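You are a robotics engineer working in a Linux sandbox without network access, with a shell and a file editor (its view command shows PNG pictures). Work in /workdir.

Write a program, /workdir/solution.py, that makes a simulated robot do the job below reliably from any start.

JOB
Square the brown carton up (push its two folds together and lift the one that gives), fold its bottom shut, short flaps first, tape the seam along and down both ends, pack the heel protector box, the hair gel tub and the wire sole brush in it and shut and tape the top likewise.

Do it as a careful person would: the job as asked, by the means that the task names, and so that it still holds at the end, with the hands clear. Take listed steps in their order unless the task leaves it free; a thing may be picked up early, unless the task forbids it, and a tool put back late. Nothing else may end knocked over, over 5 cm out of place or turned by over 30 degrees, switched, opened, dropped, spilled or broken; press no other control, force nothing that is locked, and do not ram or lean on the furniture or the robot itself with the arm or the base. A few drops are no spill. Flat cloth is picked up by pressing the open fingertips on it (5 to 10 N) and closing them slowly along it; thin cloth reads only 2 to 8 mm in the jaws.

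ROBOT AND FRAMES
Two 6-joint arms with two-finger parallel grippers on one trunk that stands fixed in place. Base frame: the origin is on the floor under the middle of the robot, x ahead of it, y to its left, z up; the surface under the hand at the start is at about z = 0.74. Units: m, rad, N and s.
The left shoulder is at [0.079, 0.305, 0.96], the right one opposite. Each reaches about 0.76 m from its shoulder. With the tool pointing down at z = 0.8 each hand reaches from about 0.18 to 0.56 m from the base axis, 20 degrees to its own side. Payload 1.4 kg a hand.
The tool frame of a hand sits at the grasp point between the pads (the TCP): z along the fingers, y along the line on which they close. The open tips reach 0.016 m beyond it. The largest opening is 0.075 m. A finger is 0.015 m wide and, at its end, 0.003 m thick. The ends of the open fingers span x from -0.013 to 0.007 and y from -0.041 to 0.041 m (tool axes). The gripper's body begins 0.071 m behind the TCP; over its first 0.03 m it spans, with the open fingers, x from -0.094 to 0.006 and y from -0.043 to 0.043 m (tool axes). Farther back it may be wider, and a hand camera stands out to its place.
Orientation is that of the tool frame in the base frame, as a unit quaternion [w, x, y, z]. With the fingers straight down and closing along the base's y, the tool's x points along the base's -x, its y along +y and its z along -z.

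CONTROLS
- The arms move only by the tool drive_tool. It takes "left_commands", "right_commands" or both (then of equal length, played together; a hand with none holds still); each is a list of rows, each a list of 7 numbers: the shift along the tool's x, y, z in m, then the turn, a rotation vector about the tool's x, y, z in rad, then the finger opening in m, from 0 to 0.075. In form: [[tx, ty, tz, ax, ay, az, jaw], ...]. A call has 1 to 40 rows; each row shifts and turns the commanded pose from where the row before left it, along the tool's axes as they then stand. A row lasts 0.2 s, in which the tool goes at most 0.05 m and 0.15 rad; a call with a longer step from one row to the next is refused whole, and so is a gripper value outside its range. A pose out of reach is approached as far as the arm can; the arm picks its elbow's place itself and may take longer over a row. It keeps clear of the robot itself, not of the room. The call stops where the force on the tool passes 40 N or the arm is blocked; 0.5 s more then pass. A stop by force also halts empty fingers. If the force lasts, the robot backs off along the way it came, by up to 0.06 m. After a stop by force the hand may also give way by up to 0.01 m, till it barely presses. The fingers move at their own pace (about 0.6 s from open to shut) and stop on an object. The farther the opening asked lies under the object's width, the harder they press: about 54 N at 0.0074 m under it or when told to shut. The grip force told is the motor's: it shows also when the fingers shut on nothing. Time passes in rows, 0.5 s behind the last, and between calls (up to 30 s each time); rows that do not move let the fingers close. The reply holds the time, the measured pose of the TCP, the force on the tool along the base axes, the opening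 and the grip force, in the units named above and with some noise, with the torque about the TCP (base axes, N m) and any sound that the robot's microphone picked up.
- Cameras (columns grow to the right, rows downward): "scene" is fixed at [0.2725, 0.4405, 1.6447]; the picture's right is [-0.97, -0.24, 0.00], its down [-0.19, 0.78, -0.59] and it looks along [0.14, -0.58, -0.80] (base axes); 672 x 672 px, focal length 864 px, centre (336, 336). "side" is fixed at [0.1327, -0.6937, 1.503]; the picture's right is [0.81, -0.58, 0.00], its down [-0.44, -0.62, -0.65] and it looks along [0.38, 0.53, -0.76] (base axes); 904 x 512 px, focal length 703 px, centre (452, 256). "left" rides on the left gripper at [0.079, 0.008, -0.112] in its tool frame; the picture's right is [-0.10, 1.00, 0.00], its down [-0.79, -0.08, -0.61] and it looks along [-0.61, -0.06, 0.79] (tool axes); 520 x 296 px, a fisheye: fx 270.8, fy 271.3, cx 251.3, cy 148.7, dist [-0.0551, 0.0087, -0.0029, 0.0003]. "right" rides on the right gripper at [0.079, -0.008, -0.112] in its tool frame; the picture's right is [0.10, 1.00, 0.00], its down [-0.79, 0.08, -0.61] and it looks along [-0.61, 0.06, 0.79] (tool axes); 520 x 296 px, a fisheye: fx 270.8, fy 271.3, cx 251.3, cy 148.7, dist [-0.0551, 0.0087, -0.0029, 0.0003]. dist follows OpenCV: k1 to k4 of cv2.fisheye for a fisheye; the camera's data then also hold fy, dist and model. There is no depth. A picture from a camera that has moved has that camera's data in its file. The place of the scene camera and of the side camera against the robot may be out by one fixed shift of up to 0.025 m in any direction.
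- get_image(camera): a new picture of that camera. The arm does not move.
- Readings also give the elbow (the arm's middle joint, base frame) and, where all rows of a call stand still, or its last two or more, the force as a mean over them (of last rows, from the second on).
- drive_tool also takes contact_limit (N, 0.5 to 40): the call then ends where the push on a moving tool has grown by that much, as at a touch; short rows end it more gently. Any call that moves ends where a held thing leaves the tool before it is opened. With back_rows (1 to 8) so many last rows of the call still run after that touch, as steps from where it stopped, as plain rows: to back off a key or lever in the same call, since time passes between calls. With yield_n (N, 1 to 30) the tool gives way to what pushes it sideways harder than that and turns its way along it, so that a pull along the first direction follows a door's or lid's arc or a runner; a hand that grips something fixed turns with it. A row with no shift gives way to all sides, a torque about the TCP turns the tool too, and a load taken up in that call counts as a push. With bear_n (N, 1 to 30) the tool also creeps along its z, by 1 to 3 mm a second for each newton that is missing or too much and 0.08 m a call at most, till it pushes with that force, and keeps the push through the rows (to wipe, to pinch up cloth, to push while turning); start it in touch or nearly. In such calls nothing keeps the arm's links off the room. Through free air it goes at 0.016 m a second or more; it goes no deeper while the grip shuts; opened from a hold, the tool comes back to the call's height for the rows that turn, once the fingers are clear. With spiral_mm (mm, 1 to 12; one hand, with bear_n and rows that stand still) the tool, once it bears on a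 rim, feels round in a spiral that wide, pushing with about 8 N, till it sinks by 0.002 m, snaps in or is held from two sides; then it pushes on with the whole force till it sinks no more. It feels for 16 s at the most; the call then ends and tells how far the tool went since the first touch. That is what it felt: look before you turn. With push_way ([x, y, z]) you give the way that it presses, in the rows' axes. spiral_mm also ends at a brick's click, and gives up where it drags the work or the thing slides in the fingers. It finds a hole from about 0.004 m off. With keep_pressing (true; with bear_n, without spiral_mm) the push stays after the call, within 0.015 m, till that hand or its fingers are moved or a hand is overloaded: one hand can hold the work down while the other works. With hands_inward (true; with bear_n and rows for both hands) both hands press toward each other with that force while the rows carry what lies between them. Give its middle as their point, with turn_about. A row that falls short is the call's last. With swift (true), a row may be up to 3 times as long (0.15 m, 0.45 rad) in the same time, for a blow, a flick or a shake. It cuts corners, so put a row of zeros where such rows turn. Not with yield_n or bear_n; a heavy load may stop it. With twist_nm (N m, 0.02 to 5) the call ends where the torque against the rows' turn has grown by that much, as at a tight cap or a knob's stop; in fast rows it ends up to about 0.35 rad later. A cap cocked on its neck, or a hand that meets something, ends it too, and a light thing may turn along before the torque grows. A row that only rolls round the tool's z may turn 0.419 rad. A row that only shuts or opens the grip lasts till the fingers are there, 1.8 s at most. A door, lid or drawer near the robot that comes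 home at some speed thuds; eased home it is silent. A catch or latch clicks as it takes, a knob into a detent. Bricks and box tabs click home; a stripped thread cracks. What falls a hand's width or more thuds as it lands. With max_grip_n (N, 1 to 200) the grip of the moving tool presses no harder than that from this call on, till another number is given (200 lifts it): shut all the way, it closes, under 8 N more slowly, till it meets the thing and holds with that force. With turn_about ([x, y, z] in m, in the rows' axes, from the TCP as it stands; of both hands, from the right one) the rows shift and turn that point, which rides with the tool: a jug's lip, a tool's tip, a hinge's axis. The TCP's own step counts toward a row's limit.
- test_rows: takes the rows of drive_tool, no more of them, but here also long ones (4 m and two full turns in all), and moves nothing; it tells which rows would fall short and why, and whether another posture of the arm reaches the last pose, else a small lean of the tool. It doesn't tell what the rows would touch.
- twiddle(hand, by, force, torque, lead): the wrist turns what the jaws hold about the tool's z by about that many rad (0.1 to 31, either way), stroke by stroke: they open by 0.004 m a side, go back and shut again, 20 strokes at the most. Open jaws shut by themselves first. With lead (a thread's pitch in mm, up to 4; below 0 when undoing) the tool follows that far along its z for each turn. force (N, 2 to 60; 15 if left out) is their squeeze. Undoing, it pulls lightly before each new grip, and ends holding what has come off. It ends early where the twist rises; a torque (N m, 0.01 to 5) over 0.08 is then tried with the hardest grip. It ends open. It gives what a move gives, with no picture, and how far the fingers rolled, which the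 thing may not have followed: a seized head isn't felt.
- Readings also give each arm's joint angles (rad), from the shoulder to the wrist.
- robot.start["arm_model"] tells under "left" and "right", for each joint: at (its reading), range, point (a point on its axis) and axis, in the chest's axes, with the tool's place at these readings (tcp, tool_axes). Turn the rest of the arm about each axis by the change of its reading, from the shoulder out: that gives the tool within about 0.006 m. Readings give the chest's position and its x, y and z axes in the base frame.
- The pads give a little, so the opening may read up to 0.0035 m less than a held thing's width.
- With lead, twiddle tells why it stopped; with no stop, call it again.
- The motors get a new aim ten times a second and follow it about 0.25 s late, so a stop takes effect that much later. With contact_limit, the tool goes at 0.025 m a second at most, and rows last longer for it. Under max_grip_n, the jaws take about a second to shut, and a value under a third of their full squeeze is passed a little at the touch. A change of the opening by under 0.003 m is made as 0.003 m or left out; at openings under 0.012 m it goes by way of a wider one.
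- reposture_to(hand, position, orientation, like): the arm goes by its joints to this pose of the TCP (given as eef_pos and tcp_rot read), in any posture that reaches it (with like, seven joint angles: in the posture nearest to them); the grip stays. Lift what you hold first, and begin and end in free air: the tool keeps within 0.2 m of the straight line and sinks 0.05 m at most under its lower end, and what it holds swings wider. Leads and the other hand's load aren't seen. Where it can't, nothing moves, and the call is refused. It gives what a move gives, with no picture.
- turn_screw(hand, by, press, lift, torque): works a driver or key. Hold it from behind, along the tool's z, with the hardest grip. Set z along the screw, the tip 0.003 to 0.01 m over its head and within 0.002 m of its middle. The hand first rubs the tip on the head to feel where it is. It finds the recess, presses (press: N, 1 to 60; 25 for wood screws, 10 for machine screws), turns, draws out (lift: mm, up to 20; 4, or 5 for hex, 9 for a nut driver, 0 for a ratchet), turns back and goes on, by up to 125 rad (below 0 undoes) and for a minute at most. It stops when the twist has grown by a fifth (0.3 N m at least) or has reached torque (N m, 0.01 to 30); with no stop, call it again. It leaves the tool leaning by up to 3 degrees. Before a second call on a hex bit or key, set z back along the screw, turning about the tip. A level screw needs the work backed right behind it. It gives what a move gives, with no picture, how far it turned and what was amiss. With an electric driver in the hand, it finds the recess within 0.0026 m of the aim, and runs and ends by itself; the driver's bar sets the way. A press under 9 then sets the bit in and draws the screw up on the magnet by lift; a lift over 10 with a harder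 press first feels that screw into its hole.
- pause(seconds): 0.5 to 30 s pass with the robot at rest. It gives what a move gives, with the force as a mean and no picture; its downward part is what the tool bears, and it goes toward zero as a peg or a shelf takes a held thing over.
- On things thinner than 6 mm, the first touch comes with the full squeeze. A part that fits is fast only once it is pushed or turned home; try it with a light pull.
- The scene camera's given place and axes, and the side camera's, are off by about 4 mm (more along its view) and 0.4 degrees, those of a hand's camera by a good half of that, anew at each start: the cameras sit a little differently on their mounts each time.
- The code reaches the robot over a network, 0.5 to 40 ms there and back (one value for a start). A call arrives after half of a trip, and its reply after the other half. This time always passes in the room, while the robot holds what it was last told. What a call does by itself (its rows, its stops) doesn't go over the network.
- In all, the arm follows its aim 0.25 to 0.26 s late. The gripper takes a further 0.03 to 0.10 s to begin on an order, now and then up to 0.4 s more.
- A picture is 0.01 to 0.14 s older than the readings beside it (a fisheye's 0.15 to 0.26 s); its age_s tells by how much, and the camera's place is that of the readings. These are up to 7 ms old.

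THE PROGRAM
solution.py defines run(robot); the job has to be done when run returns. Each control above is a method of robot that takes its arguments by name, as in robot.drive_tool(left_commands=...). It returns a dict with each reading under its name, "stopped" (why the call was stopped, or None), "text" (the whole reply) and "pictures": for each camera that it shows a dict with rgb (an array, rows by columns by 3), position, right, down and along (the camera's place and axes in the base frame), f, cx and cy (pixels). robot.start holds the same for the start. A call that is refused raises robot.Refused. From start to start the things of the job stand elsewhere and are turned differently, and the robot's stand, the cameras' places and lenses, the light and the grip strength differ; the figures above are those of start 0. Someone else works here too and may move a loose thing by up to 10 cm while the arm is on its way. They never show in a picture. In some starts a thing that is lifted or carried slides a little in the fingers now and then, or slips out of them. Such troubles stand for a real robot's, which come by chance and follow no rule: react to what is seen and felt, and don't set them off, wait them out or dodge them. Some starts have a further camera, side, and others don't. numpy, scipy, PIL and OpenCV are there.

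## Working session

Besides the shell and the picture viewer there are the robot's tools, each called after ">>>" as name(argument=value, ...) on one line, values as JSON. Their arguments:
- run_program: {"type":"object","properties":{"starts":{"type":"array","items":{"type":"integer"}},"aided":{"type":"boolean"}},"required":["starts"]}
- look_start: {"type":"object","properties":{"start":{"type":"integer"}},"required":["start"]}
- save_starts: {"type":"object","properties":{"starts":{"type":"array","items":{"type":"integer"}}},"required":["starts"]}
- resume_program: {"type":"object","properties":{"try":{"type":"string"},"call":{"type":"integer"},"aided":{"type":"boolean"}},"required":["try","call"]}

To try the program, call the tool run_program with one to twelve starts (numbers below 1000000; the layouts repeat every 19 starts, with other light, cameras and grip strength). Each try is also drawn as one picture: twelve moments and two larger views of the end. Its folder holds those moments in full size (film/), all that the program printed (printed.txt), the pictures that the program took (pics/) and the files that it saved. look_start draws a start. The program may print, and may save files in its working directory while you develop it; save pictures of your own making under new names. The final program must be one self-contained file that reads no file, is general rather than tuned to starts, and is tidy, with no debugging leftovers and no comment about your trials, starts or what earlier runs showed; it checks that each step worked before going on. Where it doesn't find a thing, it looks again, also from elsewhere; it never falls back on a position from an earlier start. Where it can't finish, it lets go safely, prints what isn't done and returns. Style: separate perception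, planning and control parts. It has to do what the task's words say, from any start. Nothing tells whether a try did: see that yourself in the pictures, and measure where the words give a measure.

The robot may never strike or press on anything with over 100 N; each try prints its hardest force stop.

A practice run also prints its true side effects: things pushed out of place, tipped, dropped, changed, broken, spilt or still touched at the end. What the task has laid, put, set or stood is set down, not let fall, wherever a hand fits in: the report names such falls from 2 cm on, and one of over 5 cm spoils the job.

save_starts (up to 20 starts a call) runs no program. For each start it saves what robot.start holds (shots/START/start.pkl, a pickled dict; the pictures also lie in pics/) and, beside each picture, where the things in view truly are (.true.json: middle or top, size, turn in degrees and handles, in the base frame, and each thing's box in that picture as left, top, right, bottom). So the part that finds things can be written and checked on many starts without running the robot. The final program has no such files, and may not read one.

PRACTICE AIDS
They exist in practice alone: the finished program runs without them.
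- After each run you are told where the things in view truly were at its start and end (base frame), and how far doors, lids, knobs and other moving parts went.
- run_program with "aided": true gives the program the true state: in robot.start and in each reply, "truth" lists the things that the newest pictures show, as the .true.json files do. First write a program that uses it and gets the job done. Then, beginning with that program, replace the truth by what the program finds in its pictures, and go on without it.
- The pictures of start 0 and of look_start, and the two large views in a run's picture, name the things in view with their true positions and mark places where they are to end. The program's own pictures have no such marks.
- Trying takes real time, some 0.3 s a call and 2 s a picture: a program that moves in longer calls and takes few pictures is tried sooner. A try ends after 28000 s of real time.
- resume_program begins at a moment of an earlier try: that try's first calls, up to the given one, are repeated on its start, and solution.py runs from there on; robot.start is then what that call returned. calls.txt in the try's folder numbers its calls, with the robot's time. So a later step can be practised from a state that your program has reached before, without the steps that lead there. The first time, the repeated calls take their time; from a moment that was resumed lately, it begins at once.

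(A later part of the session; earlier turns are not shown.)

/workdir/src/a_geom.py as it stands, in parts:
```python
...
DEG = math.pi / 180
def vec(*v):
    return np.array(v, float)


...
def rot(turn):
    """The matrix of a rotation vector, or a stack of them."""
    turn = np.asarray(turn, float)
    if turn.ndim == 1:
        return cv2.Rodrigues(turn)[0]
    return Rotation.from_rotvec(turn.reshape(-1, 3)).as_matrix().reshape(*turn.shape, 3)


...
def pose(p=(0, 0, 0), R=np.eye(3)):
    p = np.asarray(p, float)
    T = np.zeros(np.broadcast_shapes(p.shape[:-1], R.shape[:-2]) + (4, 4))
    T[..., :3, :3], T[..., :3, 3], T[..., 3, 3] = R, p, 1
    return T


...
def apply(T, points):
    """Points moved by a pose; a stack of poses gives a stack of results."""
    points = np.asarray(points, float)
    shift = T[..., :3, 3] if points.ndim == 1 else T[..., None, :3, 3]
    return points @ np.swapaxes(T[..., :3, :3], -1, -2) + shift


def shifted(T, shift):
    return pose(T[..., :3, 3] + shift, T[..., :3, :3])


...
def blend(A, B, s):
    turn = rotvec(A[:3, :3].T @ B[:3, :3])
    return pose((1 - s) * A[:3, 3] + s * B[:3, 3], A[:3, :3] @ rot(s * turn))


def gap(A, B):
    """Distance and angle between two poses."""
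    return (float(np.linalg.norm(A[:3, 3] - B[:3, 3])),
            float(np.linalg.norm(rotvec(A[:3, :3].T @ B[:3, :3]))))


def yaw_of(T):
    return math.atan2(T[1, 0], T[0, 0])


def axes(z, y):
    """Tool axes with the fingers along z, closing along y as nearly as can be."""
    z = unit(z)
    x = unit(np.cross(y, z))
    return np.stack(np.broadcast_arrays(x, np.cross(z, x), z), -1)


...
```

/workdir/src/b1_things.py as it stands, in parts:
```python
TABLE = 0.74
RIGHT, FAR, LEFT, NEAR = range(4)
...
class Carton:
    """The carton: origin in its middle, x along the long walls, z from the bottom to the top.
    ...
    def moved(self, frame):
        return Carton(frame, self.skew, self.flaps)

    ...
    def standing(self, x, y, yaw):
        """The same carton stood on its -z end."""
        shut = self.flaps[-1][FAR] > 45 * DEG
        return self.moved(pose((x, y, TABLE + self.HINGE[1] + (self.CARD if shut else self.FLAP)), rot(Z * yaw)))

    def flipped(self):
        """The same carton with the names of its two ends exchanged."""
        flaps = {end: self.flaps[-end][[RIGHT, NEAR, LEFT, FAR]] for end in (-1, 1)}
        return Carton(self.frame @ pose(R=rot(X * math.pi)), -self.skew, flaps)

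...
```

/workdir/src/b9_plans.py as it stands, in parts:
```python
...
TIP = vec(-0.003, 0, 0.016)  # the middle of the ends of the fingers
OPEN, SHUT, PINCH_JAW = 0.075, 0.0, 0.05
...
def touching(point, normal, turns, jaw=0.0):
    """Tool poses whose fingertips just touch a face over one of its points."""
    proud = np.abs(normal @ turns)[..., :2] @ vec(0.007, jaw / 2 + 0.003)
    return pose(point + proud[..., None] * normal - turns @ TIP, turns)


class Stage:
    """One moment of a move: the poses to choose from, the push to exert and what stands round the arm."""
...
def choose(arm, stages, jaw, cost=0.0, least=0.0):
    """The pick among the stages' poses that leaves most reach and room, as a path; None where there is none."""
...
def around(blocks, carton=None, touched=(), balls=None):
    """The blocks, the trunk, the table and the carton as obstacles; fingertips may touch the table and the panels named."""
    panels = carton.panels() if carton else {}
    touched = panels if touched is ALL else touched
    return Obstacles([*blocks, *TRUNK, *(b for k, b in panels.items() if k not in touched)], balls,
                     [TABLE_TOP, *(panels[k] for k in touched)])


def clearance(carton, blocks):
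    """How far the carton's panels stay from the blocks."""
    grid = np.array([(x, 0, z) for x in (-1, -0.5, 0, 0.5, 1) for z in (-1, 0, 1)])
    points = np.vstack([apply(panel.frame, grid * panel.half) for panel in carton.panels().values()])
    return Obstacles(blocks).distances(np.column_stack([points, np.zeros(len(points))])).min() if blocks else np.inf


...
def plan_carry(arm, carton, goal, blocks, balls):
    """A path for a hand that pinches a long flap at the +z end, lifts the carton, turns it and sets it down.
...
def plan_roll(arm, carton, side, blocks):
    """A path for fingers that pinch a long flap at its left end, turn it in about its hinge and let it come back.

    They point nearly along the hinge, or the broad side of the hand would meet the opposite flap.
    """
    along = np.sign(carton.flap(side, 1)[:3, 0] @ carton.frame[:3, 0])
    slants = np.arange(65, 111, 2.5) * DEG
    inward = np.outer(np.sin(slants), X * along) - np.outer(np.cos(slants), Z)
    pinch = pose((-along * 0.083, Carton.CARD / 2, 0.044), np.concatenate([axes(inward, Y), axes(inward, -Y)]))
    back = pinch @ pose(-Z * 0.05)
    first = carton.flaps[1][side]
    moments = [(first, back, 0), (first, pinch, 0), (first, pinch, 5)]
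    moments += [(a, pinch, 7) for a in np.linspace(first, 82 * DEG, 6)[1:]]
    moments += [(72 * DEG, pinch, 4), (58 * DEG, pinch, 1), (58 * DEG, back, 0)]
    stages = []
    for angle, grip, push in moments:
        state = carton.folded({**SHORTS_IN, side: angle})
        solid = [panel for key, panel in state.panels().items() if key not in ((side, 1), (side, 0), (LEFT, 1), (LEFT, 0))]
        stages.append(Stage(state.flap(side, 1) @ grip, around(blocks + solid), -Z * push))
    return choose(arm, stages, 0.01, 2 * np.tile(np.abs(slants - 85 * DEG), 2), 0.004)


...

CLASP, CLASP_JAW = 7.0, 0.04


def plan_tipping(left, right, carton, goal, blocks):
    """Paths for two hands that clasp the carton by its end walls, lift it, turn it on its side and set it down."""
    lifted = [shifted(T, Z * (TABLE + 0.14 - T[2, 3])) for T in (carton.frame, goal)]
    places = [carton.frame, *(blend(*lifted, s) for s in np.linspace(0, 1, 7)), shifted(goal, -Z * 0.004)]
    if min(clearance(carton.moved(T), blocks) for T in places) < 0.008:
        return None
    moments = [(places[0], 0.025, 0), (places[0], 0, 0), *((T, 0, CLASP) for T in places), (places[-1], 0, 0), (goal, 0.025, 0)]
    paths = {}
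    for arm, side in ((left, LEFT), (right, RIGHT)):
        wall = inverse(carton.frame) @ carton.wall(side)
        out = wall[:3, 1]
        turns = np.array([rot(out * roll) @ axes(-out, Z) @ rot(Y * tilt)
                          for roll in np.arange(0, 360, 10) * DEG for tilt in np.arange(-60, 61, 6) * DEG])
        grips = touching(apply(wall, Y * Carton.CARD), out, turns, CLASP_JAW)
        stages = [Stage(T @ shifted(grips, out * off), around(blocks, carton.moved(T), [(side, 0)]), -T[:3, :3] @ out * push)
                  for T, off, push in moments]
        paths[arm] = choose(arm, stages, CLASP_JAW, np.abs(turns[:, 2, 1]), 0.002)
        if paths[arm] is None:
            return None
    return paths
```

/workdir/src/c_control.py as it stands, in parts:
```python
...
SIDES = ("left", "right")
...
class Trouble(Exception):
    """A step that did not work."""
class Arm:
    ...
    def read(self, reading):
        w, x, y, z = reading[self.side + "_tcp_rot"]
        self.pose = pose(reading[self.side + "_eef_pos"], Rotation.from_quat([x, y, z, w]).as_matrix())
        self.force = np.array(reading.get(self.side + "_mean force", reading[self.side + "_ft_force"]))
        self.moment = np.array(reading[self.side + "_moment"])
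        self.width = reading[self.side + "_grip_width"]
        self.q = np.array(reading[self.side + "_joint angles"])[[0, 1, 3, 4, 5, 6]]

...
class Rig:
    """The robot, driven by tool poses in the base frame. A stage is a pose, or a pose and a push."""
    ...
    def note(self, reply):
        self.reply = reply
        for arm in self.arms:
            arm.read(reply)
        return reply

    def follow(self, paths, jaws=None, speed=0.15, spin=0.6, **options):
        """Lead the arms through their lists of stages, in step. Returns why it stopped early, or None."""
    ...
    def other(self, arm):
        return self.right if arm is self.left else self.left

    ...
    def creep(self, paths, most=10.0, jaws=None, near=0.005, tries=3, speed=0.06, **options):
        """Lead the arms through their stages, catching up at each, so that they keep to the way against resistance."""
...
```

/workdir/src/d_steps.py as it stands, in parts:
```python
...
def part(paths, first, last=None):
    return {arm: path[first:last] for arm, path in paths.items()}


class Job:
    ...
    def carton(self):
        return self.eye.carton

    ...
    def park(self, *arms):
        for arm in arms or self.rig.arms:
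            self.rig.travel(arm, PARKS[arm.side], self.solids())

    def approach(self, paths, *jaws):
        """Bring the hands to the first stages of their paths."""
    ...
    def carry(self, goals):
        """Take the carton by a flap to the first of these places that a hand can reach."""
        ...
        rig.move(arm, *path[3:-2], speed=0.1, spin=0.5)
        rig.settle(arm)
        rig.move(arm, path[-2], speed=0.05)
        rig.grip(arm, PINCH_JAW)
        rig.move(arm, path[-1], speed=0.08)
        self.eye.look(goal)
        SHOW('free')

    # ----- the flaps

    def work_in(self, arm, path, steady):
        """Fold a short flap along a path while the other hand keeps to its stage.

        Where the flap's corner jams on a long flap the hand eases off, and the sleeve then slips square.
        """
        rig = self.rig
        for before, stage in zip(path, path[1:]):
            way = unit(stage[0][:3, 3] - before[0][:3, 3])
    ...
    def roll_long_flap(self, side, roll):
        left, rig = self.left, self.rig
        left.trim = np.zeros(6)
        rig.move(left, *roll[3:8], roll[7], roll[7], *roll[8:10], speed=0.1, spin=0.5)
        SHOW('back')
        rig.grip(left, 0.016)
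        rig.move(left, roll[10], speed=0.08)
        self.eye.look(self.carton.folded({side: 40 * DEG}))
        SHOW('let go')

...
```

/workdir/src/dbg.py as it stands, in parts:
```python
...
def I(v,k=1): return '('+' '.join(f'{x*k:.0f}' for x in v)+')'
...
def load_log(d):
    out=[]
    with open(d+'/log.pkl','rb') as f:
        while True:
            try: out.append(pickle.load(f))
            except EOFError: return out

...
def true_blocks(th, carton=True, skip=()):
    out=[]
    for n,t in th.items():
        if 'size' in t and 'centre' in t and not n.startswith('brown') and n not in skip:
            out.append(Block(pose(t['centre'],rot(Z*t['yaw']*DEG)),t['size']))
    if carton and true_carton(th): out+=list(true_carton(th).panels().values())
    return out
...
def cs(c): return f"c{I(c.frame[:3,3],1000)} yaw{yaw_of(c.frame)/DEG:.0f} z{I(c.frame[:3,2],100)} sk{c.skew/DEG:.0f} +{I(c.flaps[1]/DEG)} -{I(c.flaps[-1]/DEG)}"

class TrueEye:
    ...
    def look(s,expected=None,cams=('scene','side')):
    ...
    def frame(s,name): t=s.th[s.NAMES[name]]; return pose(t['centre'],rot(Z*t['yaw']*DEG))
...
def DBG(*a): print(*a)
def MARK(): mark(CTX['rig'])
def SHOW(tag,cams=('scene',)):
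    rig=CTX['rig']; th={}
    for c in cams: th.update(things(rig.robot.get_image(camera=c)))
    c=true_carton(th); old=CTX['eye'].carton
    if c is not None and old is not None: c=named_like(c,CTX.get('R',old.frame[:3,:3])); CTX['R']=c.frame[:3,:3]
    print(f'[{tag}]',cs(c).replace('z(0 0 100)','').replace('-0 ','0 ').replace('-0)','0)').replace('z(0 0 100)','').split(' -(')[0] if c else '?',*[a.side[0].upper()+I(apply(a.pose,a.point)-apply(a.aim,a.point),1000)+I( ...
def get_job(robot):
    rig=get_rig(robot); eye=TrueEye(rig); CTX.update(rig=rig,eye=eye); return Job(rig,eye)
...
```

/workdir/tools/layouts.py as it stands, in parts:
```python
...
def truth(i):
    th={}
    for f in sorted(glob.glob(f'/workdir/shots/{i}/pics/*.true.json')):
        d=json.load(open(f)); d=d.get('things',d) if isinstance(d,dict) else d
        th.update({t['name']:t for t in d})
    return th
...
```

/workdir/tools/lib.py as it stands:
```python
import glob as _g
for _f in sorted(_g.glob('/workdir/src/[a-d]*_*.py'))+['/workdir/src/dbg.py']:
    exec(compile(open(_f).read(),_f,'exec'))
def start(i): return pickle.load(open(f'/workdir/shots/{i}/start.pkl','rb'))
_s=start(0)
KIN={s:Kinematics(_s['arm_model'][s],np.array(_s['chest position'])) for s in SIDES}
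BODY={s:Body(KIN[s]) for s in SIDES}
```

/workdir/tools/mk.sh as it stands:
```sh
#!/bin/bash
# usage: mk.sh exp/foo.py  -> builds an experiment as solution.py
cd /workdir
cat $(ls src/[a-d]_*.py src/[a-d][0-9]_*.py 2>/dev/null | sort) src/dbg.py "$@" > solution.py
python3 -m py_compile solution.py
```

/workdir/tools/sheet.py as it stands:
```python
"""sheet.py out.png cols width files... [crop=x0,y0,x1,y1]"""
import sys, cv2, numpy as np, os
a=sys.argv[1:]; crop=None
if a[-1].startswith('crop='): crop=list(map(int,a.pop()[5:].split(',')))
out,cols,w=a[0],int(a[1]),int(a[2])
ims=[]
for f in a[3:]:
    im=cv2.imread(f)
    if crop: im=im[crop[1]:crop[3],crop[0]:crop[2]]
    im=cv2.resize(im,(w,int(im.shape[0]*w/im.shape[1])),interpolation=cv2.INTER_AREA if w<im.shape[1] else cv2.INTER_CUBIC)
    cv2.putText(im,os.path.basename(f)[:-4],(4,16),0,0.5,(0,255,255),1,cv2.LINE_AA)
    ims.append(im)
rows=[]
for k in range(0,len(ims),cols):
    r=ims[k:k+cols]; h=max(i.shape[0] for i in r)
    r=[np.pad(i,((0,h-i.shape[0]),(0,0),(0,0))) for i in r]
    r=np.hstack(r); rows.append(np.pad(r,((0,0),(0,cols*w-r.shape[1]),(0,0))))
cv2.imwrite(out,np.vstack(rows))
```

View /workdir/runs/069_start0/film.png

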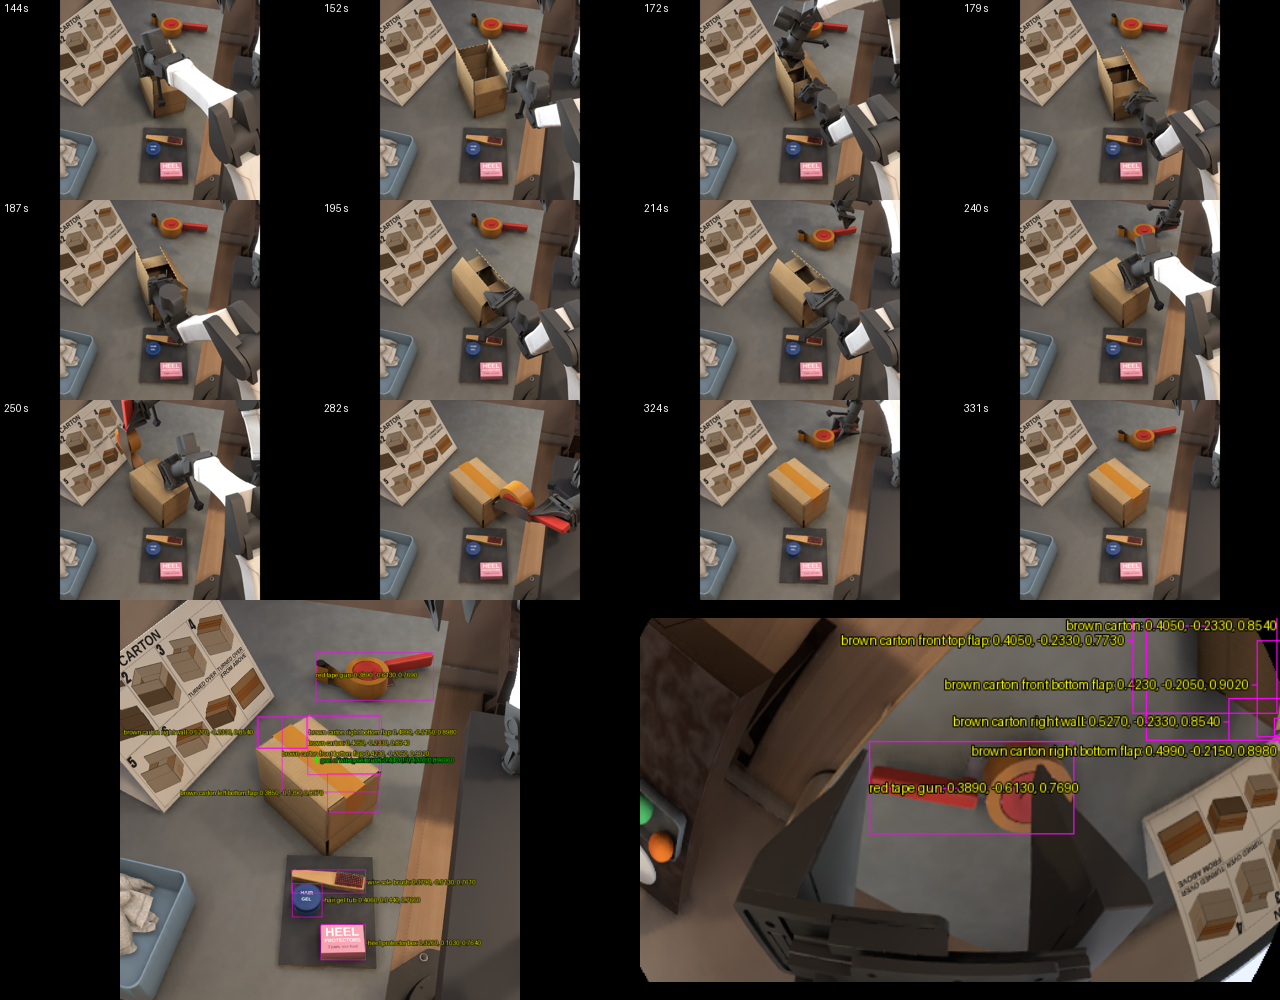

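```bash
cd /workdir && python3 - <<'EOF'
import cv2,numpy as np
a=cv2.imread('runs/069_start0/pics/352_scene.png')[170:440,210:460]
b=cv2.imread('runs/069_start0/pics/353_side.png')[60:330,330:620]
cv2.imwrite('tmp/a.png',cv2.resize(np.hstack([a,b]),None,fx=2,fy=2,interpolation=cv2.INTER_CUBIC))
EOF
```

```text
(no output)
```

View /workdir/tmp/a.png

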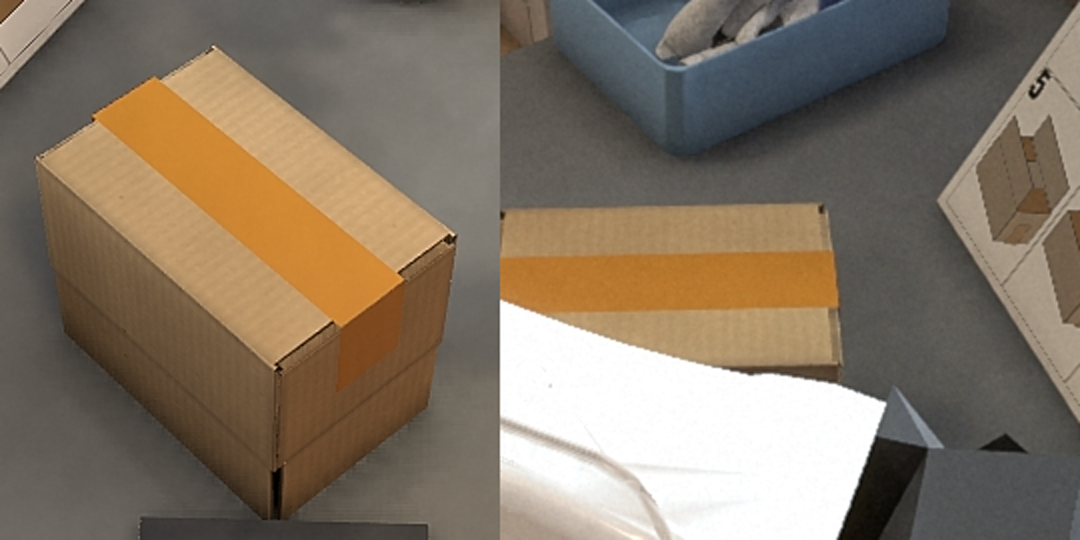

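```bash
cd /workdir && python3 - <<'EOF'
p='src/b9_plans.py'; s=open(p).read()
s=s.replace("moments += [(72 * DEG, pinch, 4), (58 * DEG, pinch, 1), (58 * DEG, back, 0)]","moments += [(66 * DEG, pinch, 4), (42 * DEG, pinch, 0), (42 * DEG, back, 0)]")
open(p,'w').write(s)
p='src/d_steps.py'; s=open(p).read()
s=s.replace("""        SHOW('back')
""","")
open(p,'w').write(s)
EOF
cat > tmp/t.py <<'EOF'
exec(open('/workdir/tools/layouts.py').read().split("if __name__")[0])
import time
class Rb: start=start(0)
rig=Rig(Rb); L,R=rig.arms
blocks=true_blocks(truth(0),False,['red tape gun'])
base=Carton(np.eye(4),0,{1:[math.pi/2]*4,-1:[0]*4})
def lying(c,x,y,yaw):
    ly=Carton.lying(x,y,yaw*DEG); ly.flaps=c.flipped().flaps; return ly
for sx,sy,syaw in [(0.442,-0.177,-34),(0.44,-0.21,-45),(0.44,-0.21,-56),(0.44,-0.21,-65),(0.46,-0.24,-50),(0.42,-0.18,-60),(0.46,-0.19,-56)]:
    c=base.standing(sx,sy,syaw*DEG); t=time.time(); out=[]
    for g in [(0.39,-0.2,-100),(0.39,-0.2,-90),(0.42,-0.22,-90),(0.42,-0.22,-80),(0.39,-0.2,-110)]:
        ly=lying(c,*g); L.note=R.note=None
        p=plan_tipping(L,R,c,ly.flipped().frame,blocks)
        out.append((L.note[:2],R.note[:2]) if p else '-')
    print(sx,sy,syaw,out,round(time.time()-t,1))
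EOF
python3 tmp/t.py
```

```text
0.442 -0.177 -34 ['-', '-', '-', '-', '-'] 0.1
0.44 -0.21 -45 ['-', '-', '-', '-', '-'] 0.5
0.44 -0.21 -56 ['-', ((0.35, 0.0169), (0.1, 0.0197)), ((0.28, 0.0135), (0.07, 0.0197)), '-', '-'] 0.5
0.44 -0.21 -65 ['-', ((0.35, 0.0169), (0.1, 0.0197)), ((0.28, 0.0169), (0.07, 0.0197)), '-', '-'] 0.5
0.46 -0.24 -50 ['-', '-', '-', '-', '-'] 0.5
0.42 -0.18 -60 ['-', '-', '-', '-', '-'] 0.0
0.46 -0.19 -56 ['-', ((0.35, 0.0169), (0.11, 0.0198)), ((0.28, 0.0169), (0.07, 0.0197)), '-', '-'] 0.5
```

```bash
cd /workdir && python3 - <<'EOF'
p='src/b9_plans.py'; s=open(p).read()
s=s.replace("""        turns = np.array([rot(out * roll) @ axes(-out, Z) @ rot(Y * tilt)
                          for roll in np.arange(0, 360, 10) * DEG for tilt in np.arange(-60, 61, 6) * DEG])
""","""        turns = (rot(np.outer(np.arange(0, 360, 10) * DEG, out))[:, None] @ axes(-out, Z)
                 @ rot(np.outer(np.arange(-78, 79, 6) * DEG, Y))).reshape(-1, 3, 3)
""")
s=s.replace("paths[arm] = choose(arm, stages, CLASP_JAW, np.abs(turns[:, 2, 1]), 0.002)","paths[arm] = choose(arm, stages, CLASP_JAW, 0.5 + 0.5 * turns[:, :, 2] @ out, 0.002)")
open(p,'w').write(s)
EOF
cat > tmp/t.py <<'EOF'
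exec(open('/workdir/tools/layouts.py').read().split("if __name__")[0])
import time
class Rb: start=start(0)
rig=Rig(Rb); L,R=rig.arms
blocks=[]
base=Carton(np.eye(4),0,{1:[math.pi/2]*4,-1:[0]*4})
def lying(c,x,y,yaw):
    ly=Carton.lying(x,y,yaw*DEG); ly.flaps=c.flipped().flaps; return ly
for sx,sy,syaw in [(0.442,-0.177,-34),(0.44,-0.21,-45),(0.44,-0.21,-56),(0.44,-0.21,-65),(0.46,-0.24,-50),(0.42,-0.18,-60),(0.46,-0.19,-56),(0.47,-0.23,-42)]:
    c=base.standing(sx,sy,syaw*DEG); t=time.time(); out=[]
    for g in [(0.39,-0.2,-100),(0.39,-0.2,-90),(0.42,-0.22,-90),(0.42,-0.22,-80),(0.39,-0.2,-110),None]:
        L.note=R.note=None
        p=plan_tipping(L,R,c,lying(c,*g).flipped().frame if g else base.standing(0.42,-0.21,-70*DEG).frame,blocks)
        out.append(f"{L.note[0]}/{R.note[0]}" if p else '-' if L.note else 'L')
    print(sx,sy,syaw,out,round(time.time()-t,1))
EOF
python3 tmp/t.py
```

```text
0.442 -0.177 -34 ['0.12/0.15', '0.21/0.12', '0.22/0.12', '-', '-', '0.4/0.4'] 0.5
0.44 -0.21 -45 ['0.19/0.13', '0.31/0.13', '0.29/0.1', '-', '-', '0.34/0.37'] 0.5
0.44 -0.21 -56 ['0.19/0.14', '0.38/0.1', '0.38/0.07', '-', '-', '0.33/0.4'] 0.5
0.44 -0.21 -65 ['0.25/0.25', '0.35/0.22', '0.35/0.07', '-', '-', '0.38/0.47'] 0.6
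0.46 -0.24 -50 ['0.19/0.15', '0.38/0.12', '0.38/0.1', '0.31/0.05', '-', '0.35/0.36'] 0.6
0.42 -0.18 -60 ['0.19/0.13', '0.38/0.22', '0.38/0.07', '-', '-', '0.35/0.35'] 0.5
0.46 -0.19 -56 ['0.25/0.14', '0.35/0.11', '0.35/0.07', '0.33/0.08', '-', '0.34/0.27'] 0.5
0.47 -0.23 -42 ['0.19/0.15', '0.38/0.11', '0.38/0.11', '-', '-', '0.35/0.34'] 0.5
```

```bash
cd /workdir && python3 - <<'EOF'
p='src/b9_plans.py'; s=open(p).read()
s=s.replace('''def plan_tipping(left, right, carton, goal, blocks):
    """Paths for two hands that clasp the carton by its end walls, lift it, turn it on its side and set it down."""
    lifted = [shifted(T, Z * (TABLE + 0.14 - T[2, 3])) for T in (carton.frame, goal)]
    places = [carton.frame, *(blend(*lifted, s) for s in np.linspace(0, 1, 7)), shifted(goal, -Z * 0.004)]
    if min(clearance(carton.moved(T), blocks) for T in places) < 0.008:''','''def plan_clasp(left, right, carton, goal, blocks):
    """Paths for two hands that clasp the carton by its end walls, lift it, turn it and set it down."""
    level = TABLE + 0.14 if gap(carton.frame, goal)[1] > 80 * DEG else carton.frame[2, 3] + 0.02
    lifted = [shifted(T, Z * (level - T[2, 3])) for T in (carton.frame, goal)]
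    places = [carton.frame, *(blend(*lifted, s) for s in np.linspace(0, 1, 7)), shifted(goal, -Z * 0.004)]
    if min(clearance(carton.moved(T), blocks) for T in places[2:]) < 0.008:''')
open(p,'w').write(s)
p='src/d_steps.py'; s=open(p).read()
s=s.replace('''    # ----- the flaps
''','''    def clasp(self, goals):
        """Take the carton between both hands to the first of these places that they can reach."""
        rig, blocks = self.rig, self.eye.blocks()
        plans = ((goal, plan_clasp(*rig.arms, self.carton, goal.frame, blocks)) for goal in goals)
        goal, paths = next((plan for plan in plans if plan[1]), (None, None))
        if paths is None:
            raise Trouble("the hands cannot clasp the carton")
        DBG('clasp', cs(goal), self.left.note, self.right.note)
        self.approach(paths, CLASP_JAW, CLASP_JAW)
        rig.creep(part(paths, 1, 3), tries=2, speed=0.05)
        SHOW('clasped')
        rig.follow(part(paths, 3, 4), speed=0.06)
        SHOW('lifted')
        rig.follow(part(paths, 4, 10), speed=0.08, spin=0.4)
        SHOW('turned')
        rig.creep(part(paths, 9, 11), tries=2, speed=0.05)
        SHOW('set')
        rig.follow(part(paths, 11), speed=0.06)
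        self.eye.look(goal)
        SHOW('free')

    def turn_over(self):
        lying = [Carton.lying(x, y, yaw * DEG) for yaw in (-100, -90) for x in (0.39, 0.42) for y in (-0.2, -0.24, -0.16, -0.28)]
        self.clasp([self.carton.moved(other.flipped().frame) for other in lying])
        self.eye.look(self.carton.flipped())
        self.park()
        MARK()
        self.carry([self.carton.standing(0.46, -0.22, -56 * DEG)])

    # ----- the flaps
''')
open(p,'w').write(s)
EOF
cat > exp/j3.py <<'EOF'
def run(robot):
    j=get_job(robot); c=j.eye.look()
    try:
        j.turn_over(); j.park(); j.eye.look(); MARK()
    except Trouble as e: print('TROUBLE',e)
EOF
tools/mk.sh exp/j3.py
```

```text
(no output)
```

>>> resume_program(try="069_start0", call=318, aided=true)

```text
start 0: the program ran to its end; ended at 367 s after 29 calls; force stops 0; side effects: none; picture: runs/070_start0/film.png
truly, at the start (base frame, m): brown carton middle [0.43, -0.27, 0.742], turned -58.0 degrees; heel protector box middle [0.326, 0.103, 0.764], turned -165.0 degrees; brown carton inside top [0.394, -0.292, 0.808], turned -58.0 degrees; hair gel tub middle [0.406, 0.044, 0.766], turned -168.0 degrees; wire sole brush middle [0.383, -0.042, 0.761], turned -171.0 degrees; brown carton front bottom flap middle [0.361, -0.312, 0.742], turned to 0.0 degrees (shut 90.0, open 0.0); brown carton left bottom flap middle [0.346, -0.28, 0.748], turned to 0.0 degrees (shut 90.0, open 0.0); brown carton back bottom flap middle [0.429, -0.423, 0.75], turned to 0.0 degrees (shut 90.0, open 0.0); brown carton left wall middle [0.412, -0.24, 0.748], turned to 2.0 degrees (shut 90.0, open 0.0); brown carton back wall middle [0.498, -0.381, 0.75], turned to 178.0 degrees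 (shut 90.0, open 0.0); brown carton left top flap middle [0.478, -0.199, 0.748], turned to 0.0 degrees (shut 90.0, open 0.0); brown carton front top flap middle [0.499, -0.227, 0.742], turned to 0.0 degrees (shut 90.0, open 0.0); brown carton back top flap middle [0.567, -0.338, 0.75], turned to 0.0 degrees (shut 90.0, open 0.0); red tape gun middle [0.46, -0.673, 0.769], turned 5.0 degrees; goods board middle [0.366, 0.038, 0.744], turned -168.0 degrees; carton leaflet middle [0.785, -0.317, 0.873], turned -107.0 degrees
truly, at the end (base frame, m): brown carton middle [0.362, -0.276, 0.854], turned -95.0 degrees; heel protector box middle [0.326, 0.104, 0.764], turned -165.0 degrees; brown carton inside top [0.429, -0.282, 0.896], turned -95.0 degrees; hair gel tub middle [0.414, 0.049, 0.766], turned -150.0 degrees; wire sole brush middle [0.377, -0.007, 0.761], turned -177.0 degrees; brown carton right wall middle [0.42, -0.384, 0.854], turned to 89.9 degrees (shut 90.0, open 0.0); brown carton right bottom flap middle [0.423, -0.35, 0.898], turned to 89.9 degrees (shut 90.0, open 0.0); red tape gun middle [0.396, -0.612, 0.769], turned 30.0 degrees; brown carton front bottom flap middle [0.395, -0.279, 0.902], turned to 90.2 degrees (shut 90.0, open 0.0); brown carton right top flap middle [0.42, -0.383, 0.777], turned to 0.1 degrees (shut 90.0, open 0.0); brown carton back bottom flap middle [0.463, -0.285, 0.902], turned to 90.2 degrees (shut 90.0, open 0.0); brown carton front top flap middle [0.363, -0.276, 0.773], turned to 0.7 degrees (shut 90.0, open 0.0); brown carton back wall middle [0.496, -0.288, 0.854], turned to 90.1 degrees (shut 90.0, open 0.0); brown carton left bottom flap middle [0.435, -0.214, 0.897], turned to 91.3 degrees (shut 90.0, open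 0.0); brown carton back top flap middle [0.495, -0.288, 0.773], turned to 0.2 degrees (shut 90.0, open 0.0); brown carton left wall middle [0.438, -0.181, 0.854], turned to 89.9 degrees (shut 90.0, open 0.0)
truly, parts that move: brown carton front bottom flap turns from 90 (shut) to 0 (open) degrees: 0 at the start, -2.9 to 90.4 on the way, 90.2 at the end; brown carton left bottom flap turns from 90 (shut) to 0 (open) degrees: 0 at the start, 0 to 91.9 on the way, 91.3 at the end; brown carton back bottom flap turns from 90 (shut) to 0 (open) degrees: 0 at the start, 0 to 90.4 on the way, 90.2 at the end; brown carton left wall turns from 90 (shut) to 0 (open) degrees: 2 at the start, 2 to 92.8 on the way, 89.9 at the end; brown carton back wall turns from 90 (shut) to 0 (open) degrees: 178 at the start, 87.2 to 178 on the way, 90.1 at the end; brown carton left top flap turns from 90 (shut) to 0 (open) degrees: 0 at the start, 0 to 2.5 on the way, 1.4 at the end; brown carton front top flap turns from 90 (shut) to 0 (open) degrees: 0 at the start, -0.9 to 1.4 on the way, 0.7 at the end; brown carton back top flap turns from 90 (shut) to 0 (open) degrees: 0 at the start, -0.3 to 1.8 on the way, 0.2 at the end
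resume at [330.9      0.2603   0.4393   0.9988   0.2377  -0.5508   0.9975] nearest 0.0006480740698408238
clasp c(390 -280 809) yaw-100 z(98 -17 -0) sk0 +(90 0 92 90) -(0 0 0 0) (0.07, 0.0033, 0.0033) (0.1, 0.0149, 0.0149)
[clasped] c(440 -178 854) yaw-33  sk0 +(90 90 92 90) L(2 -4 4)(-7 6 -2) R(-1 2 0)(5 -4 0)
[lifted] c(437 -179 856) yaw-33 z(1 -1 100) sk0 +(90 90 92 90) L(3 -0 -8)(-5 3 -5) R(-3 3 -2)(6 -2 -2)
[turned] c(430 -286 863) yaw-93 z(15 -1 99) sk0 +(90 90 91 90) L(-3 2 -3)(-11 13 4) R(3 -4 1)(-2 -6 -1)
[set] c(431 -284 854) yaw-95  sk0 +(90 90 91 90) L(6 4 8)(-5 11 8) R(-2 -1 5)(-0 -9 5)
[free] c(429 -282 854) yaw-95  sk0 +(90 90 91 90) L(-6 3 -24)(3 -4 2) R(-6 3 -6)(-5 3 0)
MARK  t 367.3 call 347
TROUBLE no hand can carry the carton on
```

```bash
cd /workdir && ls runs/070_start0/pics/*_scene.png | tr '\n' ' '; cd runs/070_start0/pics; python3 ../../../tools/sheet.py /workdir/tmp/a.png 4 380 $(ls *_scene.png | sed -n 2,5p) crop=150,80,550,500; cd /workdir; cat > tmp/t.py <<'EOF'
exec(open('/workdir/tools/lib.py').read())
L=load_log('runs/070_start0')
for l in L:
    print(l['t'], *[k[0]+I(apply(l[k]['pose'],TIP),1000)+'z'+I(l[k]['pose'][:3,2],100)+'x'+I(l[k]['pose'][:3,0],100)+I(l[k]['F']) for k in SIDES])
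EOF
python3 tmp/t.py
```

```text
runs/070_start0/pics/365_scene.png runs/070_start0/pics/376_scene.png runs/070_start0/pics/378_scene.png runs/070_start0/pics/380_scene.png runs/070_start0/pics/384_scene.png runs/070_start0/pics/386_scene.png runs/070_start0/pics/388_scene.png runs/070_start0/pics/389_scene.png 337.0 l(332 -109 857)z(82 -48 -30)x(-16 30 -94)(-1 -1 2) r(240 -553 981)z(0 1 -100)x(-61 79 0)(0 -2 0)
340.5 l(332 -109 857)z(82 -48 -30)x(-16 30 -94)(-0 0 1) r(553 -255 856)z(37 91 -18)x(-93 38 3)(1 -1 1)
341.2 l(332 -105 851)z(82 -48 -30)x(-17 31 -94)(-0 0 1) r(553 -254 856)z(37 91 -18)x(-93 38 3)(-1 -0 2)
341.9 l(332 -105 850)z(82 -48 -31)x(-17 31 -93)(-0 -1 -2) r(553 -254 856)z(37 91 -18)x(-93 38 3)(-0 -1 1)
342.6 l(331 -105 850)z(82 -48 -31)x(-17 31 -93)(-1 0 -1) r(553 -253 852)z(36 92 -18)x(-93 37 4)(-5 2 2)
343.4 l(332 -105 850)z(82 -48 -31)x(-17 31 -93)(-1 0 -0) r(555 -253 854)z(36 92 -17)x(-93 37 3)(-2 2 -0)
344.5 l(351 -119 854)z(82 -48 -31)x(-17 30 -94)(-1 2 1) r(534 -239 851)z(35 92 -16)x(-93 37 4)(3 -2 -1)
345.8 l(355 -123 859)z(82 -49 -29)x(-16 29 -95)(-5 3 -1) r(531 -236 855)z(35 92 -16)x(-93 36 3)(8 -5 -2)
346.5 l(355 -123 858)z(82 -49 -29)x(-16 29 -94)(-7 6 -2) r(532 -236 854)z(36 92 -17)x(-93 37 2)(5 -4 0)
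347.8 l(356 -120 872)z(82 -48 -32)x(-17 32 -93)(-5 3 -5) r(531 -236 878)z(36 92 -18)x(-93 37 4)(6 -2 -2)
353.3 l(405 -174 877)z(-48 -88 -5)x(-87 48 -14)(-11 13 4) r(374 -392 882)z(-11 22 -97)x(22 96 20)(-2 -6 -1)
354.1 l(405 -174 877)z(-48 -88 -5)x(-87 48 -14)(-3 9 1) r(374 -392 882)z(-11 22 -97)x(22 96 20)(-2 -6 -1)
356.2 l(413 -172 840)z(-50 -87 -2)x(-84 49 -21)(-2 9 6) r(370 -391 810)z(-13 24 -96)x(22 95 20)(-1 -7 2)
357.3 l(415 -172 813)z(-46 -89 -5)x(-86 46 -21)(-5 11 8) r(369 -390 810)z(-13 24 -96)x(21 95 21)(-0 -9 5)
359.1 l(406 -148 784)z(-44 -89 -8)x(-89 45 -6)(3 -4 2) r(360 -410 802)z(-16 23 -96)x(19 96 20)(-5 3 0)
364.1 l(263 440 982)z(1 0 -100)x(-88 -48 -1)(3 2 2) r(360 -412 802)z(-16 23 -96)x(19 96 20)(-1 0 -1)
366.3 l(264 440 981)z(1 0 -100)x(-88 -48 -1)(2 1 1) r(240 -551 980)z(-0 1 -100)x(-62 78 1)(-0 2 -2)
```

View /workdir/tmp/a.png

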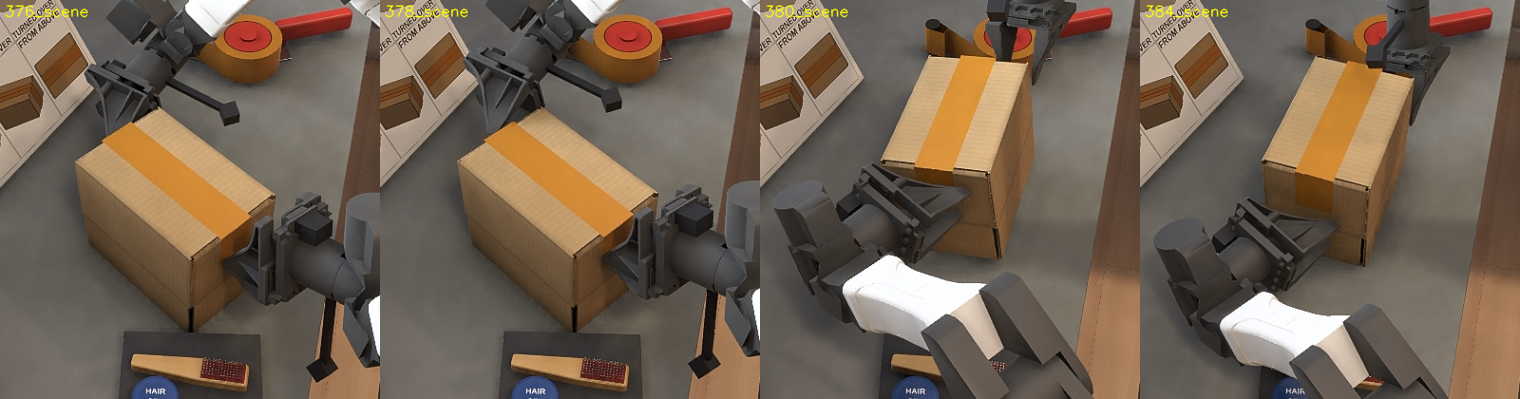

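```bash
cd /workdir && python3 - <<'EOF'
p='src/b9_plans.py'; s=open(p).read()
i=s.index("CLASP, CLASP_JAW = 7.0")
s=s[:i]+'''CLASP = 11.0


def plan_clasp(left, right, carton, goal, blocks):
    """Paths for two fingertips that clasp the carton by its end walls, lift it, turn it and set it down.

    It can swing between them, so they take it at the place under which it hangs as it is to stand.
    """
    spot = goal[2, :3] * vec(0, 0.04, 0.03) - Z * 0.012
    level = TABLE + 0.16 + 0.005 * (goal[2, 2] < 0.5)
    lifted = [shifted(T, Z * (level - apply(T, spot)[2])) @ pose(spot) for T in (carton.frame, goal)]
    places = [carton.frame, *(blend(*lifted, s) @ pose(-spot) for s in np.linspace(0, 1, 7)), shifted(goal, -Z * 0.004)]
    if min(clearance(carton.moved(T), blocks) for T in places[1:]) < 0.008:
        return None
    moments = [(places[0], 0.025, 0), (places[0], 0, 0), *((T, 0, CLASP) for T in places), (places[-1], 0, 0), (goal, 0.025, 0)]
    paths = {}
    for arm, side, out in ((left, LEFT, -X), (right, RIGHT, X)):
        turns = (rot(np.outer(np.arange(0, 360, 10) * DEG, out))[:, None] @ axes(-out, Z)
                 @ rot(np.outer(np.arange(-78, 79, 6) * DEG, Y))).reshape(-1, 3, 3)
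        grips = touching(spot + out * (Carton.LENGTH / 2 + Carton.CARD), out, turns)
        stages = [Stage(T @ shifted(grips, out * off), around(blocks, carton.moved(T), [(side, 0)]), -T[:3, :3] @ out * push)
                  for T, off, push in moments]
        paths[arm] = choose(arm, stages, SHUT, 0.5 + 0.5 * turns[:, :, 2] @ out, 0.002)
        if paths[arm] is None:
            return None
    return paths
'''
open(p,'w').write(s)
p='src/d_steps.py'; s=open(p).read()
s=s.replace("self.approach(paths, CLASP_JAW, CLASP_JAW)","self.approach(paths, SHUT, SHUT)")
open(p,'w').write(s)
EOF
cat > tmp/t.py <<'EOF'
exec(open('/workdir/tools/layouts.py').read().split("if __name__")[0])
import time
class Rb: start=start(0)
rig=Rig(Rb); L,R=rig.arms
blocks=true_blocks(truth(0),False,['red tape gun'])
base=Carton(np.eye(4),0,{1:[math.pi/2]*4,-1:[0]*4})
def lying(c,x,y,yaw):
    ly=Carton.lying(x,y,yaw*DEG); ly.flaps=c.flipped().flaps; return ly
G=[(0.39,-0.22,-100),(0.39,-0.22,-90),(0.42,-0.22,-100),(0.42,-0.22,-90),(0.42,-0.22,-80),(0.45,-0.22,-90),(0.39,-0.26,-100),(0.39,-0.22,-110)]
for sx,sy,syaw in [(0.442,-0.177,-34),(0.44,-0.21,-45),(0.44,-0.21,-56),(0.44,-0.21,-65),(0.46,-0.24,-50),(0.42,-0.2,-60),(0.47,-0.23,-42)]:
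    c=base.standing(sx,sy,syaw*DEG); t=time.time(); out=[]
    for g in G+[None]:
        L.note=R.note=None
        p=plan_clasp(L,R,c,lying(c,*g).flipped().frame if g else base.standing(0.42,-0.23,-70*DEG).frame,blocks)
        out.append(f"{L.note[0]}/{R.note[0]}" if p else '-' if L.note else 'L')
    print(sx,sy,syaw,out,round(time.time()-t,1))
for g in G:
    ly=lying(c,*g); out=[]
    for a in (L,R):
        a.note=None; p=plan_carry(a,ly,ly.standing(0.46,-0.22,-56*DEG).frame,blocks,None); out.append(a.note if p else '-')
    print(g,out)
EOF
python3 tmp/t.py
```

```text
0.442 -0.177 -34 ['-', '-', '-', '-', '-', '-', '-', 'L', '0.31/0.42'] 0.4
0.44 -0.21 -45 ['0.07/0.13', '0.22/0.08', '0.12/0.13', '0.2/0.06', '-', '-', '0.1/0.13', 'L', '0.31/0.26'] 0.6
0.44 -0.21 -56 ['0.07/0.13', '0.31/0.05', '0.12/0.13', '0.29/0.06', '-', '-', '0.1/0.08', 'L', '0.36/0.35'] 0.6
0.44 -0.21 -65 ['0.18/0.11', '0.3/0.05', '0.12/0.11', '0.28/0.06', '-', '-', '0.23/0.06', 'L', '0.42/0.34'] 0.6
0.46 -0.24 -50 ['0.07/0.1', '0.31/0.08', '0.12/0.1', '0.29/0.06', '-', '-', '0.1/0.1', 'L', '0.31/0.26'] 0.6
0.42 -0.2 -60 ['0.07/0.12', '0.31/0.05', '0.12/0.12', '0.29/0.06', '-', '-', '0.1/0.08', 'L', '0.32/0.34'] 0.5
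0.47 -0.23 -42 ['0.07/0.09', '0.31/0.09', '0.12/0.09', '0.29/0.06', '-', '-', '0.06/0.09', 'L', '0.31/0.42'] 0.6
(0.39, -0.22, -100) [(0.35, 0.0021, 0.0054), (0.08, 0.0055, 0.0055)]
(0.39, -0.22, -90) ['-', '-']
(0.42, -0.22, -100) [(0.27, 0.0153, 0.0153), (0.09, 0.0147, 0.0148)]
(0.42, -0.22, -90) [(0.37, 0.0089, 0.0089), (0.23, 0.0169, 0.0169)]
(0.42, -0.22, -80) [(0.4, 0.0062, 0.0062), (0.16, 0.0159, 0.0159)]
(0.45, -0.22, -90) [(0.42, 0.0198, 0.0198), (0.24, 0.0255, 0.0285)]
(0.39, -0.26, -100) [(0.24, 0.0047, 0.0054), (0.08, 0.0055, 0.0057)]
(0.39, -0.22, -110) [(0.3, 0.0139, 0.0152), '-']
```

```bash
cd /workdir && python3 - <<'EOF'
p='src/b9_plans.py'; s=open(p).read()
old=s[s.index("    paths = {}\n    for arm, side, out in ((left, LEFT, -X)"):]
new='''    paths = {}
    for arm, side, out in ((left, LEFT, -X), (right, RIGHT, X)):
        turns = (rot(np.outer(np.arange(0, 360, 10) * DEG, out))[:, None] @ axes(-out, Z)
                 @ rot(np.outer(np.arange(-78, 79, 6) * DEG, Y))).reshape(-1, 3, 3)
        grips = touching(out * (Carton.LENGTH / 2 + Carton.CARD), out, turns)
        stages = [Stage(pose(apply(T, spot), rot(Z * yaw_of(T))) @ shifted(grips, out * off),
                        around(blocks, carton.moved(T), [(side, 0)]), -rot(Z * yaw_of(T)) @ out * push) for T, off, push in moments]
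        paths[arm] = choose(arm, stages, SHUT, 0.5 + 0.5 * turns[:, :, 2] @ out, 0.002)
        if paths[arm] is None:
            return None
    return paths
'''
s=s.replace(old,new); open(p,'w').write(s)
p='src/d_steps.py'; s=open(p).read()
s=s.replace("for yaw in (-100, -90) for x in (0.39, 0.42) for y in (-0.2, -0.24, -0.16, -0.28)]","for yaw in (-90,) for x in (0.45, 0.42) for y in (-0.22, -0.26)]")
open(p,'w').write(s)
EOF
python3 tmp/t.py | head -7; tools/mk.sh exp/j3.py
```

```text
0.442 -0.177 -34 ['-', '0.33/0.26', '-', '0.46/0.3', '0.31/0.42', '-', '-', 'L', '0.31/0.42'] 0.7
0.44 -0.21 -45 ['0.33/0.26', '0.54/0.29', '0.45/0.34', '0.36/0.31', '0.57/0.4', '0.75/0.4', '0.68/0.34', 'L', '0.31/0.26'] 0.7
0.44 -0.21 -56 ['0.35/0.27', '0.38/0.3', '0.4/0.26', '0.36/0.3', '0.41/0.3', '0.34/0.3', '0.38/0.3', 'L', '0.36/0.35'] 0.8
0.44 -0.21 -65 ['0.31/0.3', '0.31/0.32', '0.35/0.32', '0.62/0.32', '0.47/0.32', '0.56/0.32', '0.42/0.32', 'L', '0.42/0.34'] 0.8
0.46 -0.24 -50 ['0.35/0.26', '0.48/0.29', '0.4/0.34', '0.45/0.31', '0.51/0.4', '0.43/0.4', '0.38/0.26', 'L', '0.31/0.26'] 0.7
0.42 -0.2 -60 ['0.35/0.29', '0.3/0.35', '0.4/0.37', '0.59/0.35', '0.37/0.35', '0.56/0.35', '0.38/0.32', 'L', '0.32/0.34'] 0.8
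0.47 -0.23 -42 ['0.35/0.12', '0.5/0.26', '0.4/0.2', '0.48/0.28', '0.61/0.42', '0.33/0.34', '0.38/0.19', 'L', '0.31/0.42'] 0.7
```

>>> resume_program(try="069_start0", call=318, aided=true)

```text
start 0: the program ran to its end; ended at 331 s after 2 calls; force stops 0; side effects: none; picture: runs/071_start0/film.png
truly, at the start (base frame, m): brown carton middle [0.43, -0.27, 0.742], turned -58.0 degrees; heel protector box middle [0.326, 0.103, 0.764], turned -165.0 degrees; brown carton inside top [0.394, -0.292, 0.808], turned -58.0 degrees; hair gel tub middle [0.406, 0.044, 0.766], turned -168.0 degrees; wire sole brush middle [0.383, -0.042, 0.761], turned -171.0 degrees; brown carton front bottom flap middle [0.361, -0.312, 0.742], turned to 0.0 degrees (shut 90.0, open 0.0); brown carton left bottom flap middle [0.346, -0.28, 0.748], turned to 0.0 degrees (shut 90.0, open 0.0); brown carton back bottom flap middle [0.429, -0.423, 0.75], turned to 0.0 degrees (shut 90.0, open 0.0); brown carton left wall middle [0.412, -0.24, 0.748], turned to 2.0 degrees (shut 90.0, open 0.0); brown carton back wall middle [0.498, -0.381, 0.75], turned to 178.0 degrees (shut 90.0, open 0.0); brown carton left top flap middle [0.478, -0.199, 0.748], turned to 0.0 degrees (shut 90.0, open 0.0); brown carton front top flap middle [0.499, -0.227, 0.742], turned to 0.0 degrees (shut 90.0, open 0.0); brown carton back top flap middle [0.567, -0.338, 0.75], turned to 0.0 degrees (shut 90.0, open 0.0); red tape gun middle [0.46, -0.673, 0.769], turned 5.0 degrees; goods board middle [0.366, 0.038, 0.744], turned -168.0 degrees; carton leaflet middle [0.785, -0.317, 0.873], turned -107.0 degrees
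truly, at the end (base frame, m): brown carton middle [0.405, -0.233, 0.854], turned -34.0 degrees; heel protector box middle [0.326, 0.103, 0.764], turned -165.0 degrees; brown carton inside top [0.442, -0.177, 0.896], turned -34.0 degrees; hair gel tub middle [0.406, 0.044, 0.766], turned -168.0 degrees; wire sole brush middle [0.379, -0.013, 0.761], turned -175.0 degrees; red tape gun middle [0.396, -0.612, 0.769], turned 30.0 degrees; brown carton front bottom flap middle [0.423, -0.205, 0.902], turned to 90.3 degrees (shut 90.0, open 0.0); brown carton front top flap middle [0.405, -0.233, 0.773], turned to 0.3 degrees (shut 90.0, open 0.0); brown carton right bottom flap middle [0.499, -0.215, 0.898], turned to 90.0 degrees (shut 90.0, open 0.0); brown carton left bottom flap middle [0.385, -0.139, 0.897], turned to 91.5 degrees (shut 90.0, open 0.0); brown carton right wall middle [0.527, -0.233, 0.854], turned to 89.9 degrees (shut 90.0, open 0.0)
truly, parts that move: brown carton front bottom flap turns from 90 (shut) to 0 (open) degrees: 0 at the start, 0 to 90.3 on the way, 90.3 at the end; brown carton left bottom flap turns from 90 (shut) to 0 (open) degrees: 0 at the start, 0 to 91.5 on the way, 91.5 at the end; brown carton back bottom flap turns from 90 (shut) to 0 (open) degrees: 0 at the start, 0 to 0 on the way, 0 at the end; brown carton left wall turns from 90 (shut) to 0 (open) degrees: 2 at the start, 2 to 2 on the way, 2 at the end; brown carton back wall turns from 90 (shut) to 0 (open) degrees: 178 at the start, 178 to 178 on the way, 178 at the end; brown carton left top flap turns from 90 (shut) to 0 (open) degrees: 0 at the start, 0 to 0 on the way, 0 at the end; brown carton front top flap turns from 90 (shut) to 0 (open) degrees: 0 at the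 start, 0 to 0.3 on the way, 0.3 at the end; brown carton back top flap turns from 90 (shut) to 0 (open) degrees: 0 at the start, 0 to 0 on the way, 0 at the end
resume at [330.9      0.2603   0.4393   0.9988   0.2377  -0.5508   0.9975] nearest 0.0006480740698408238
TROUBLE the hands cannot clasp the carton
```

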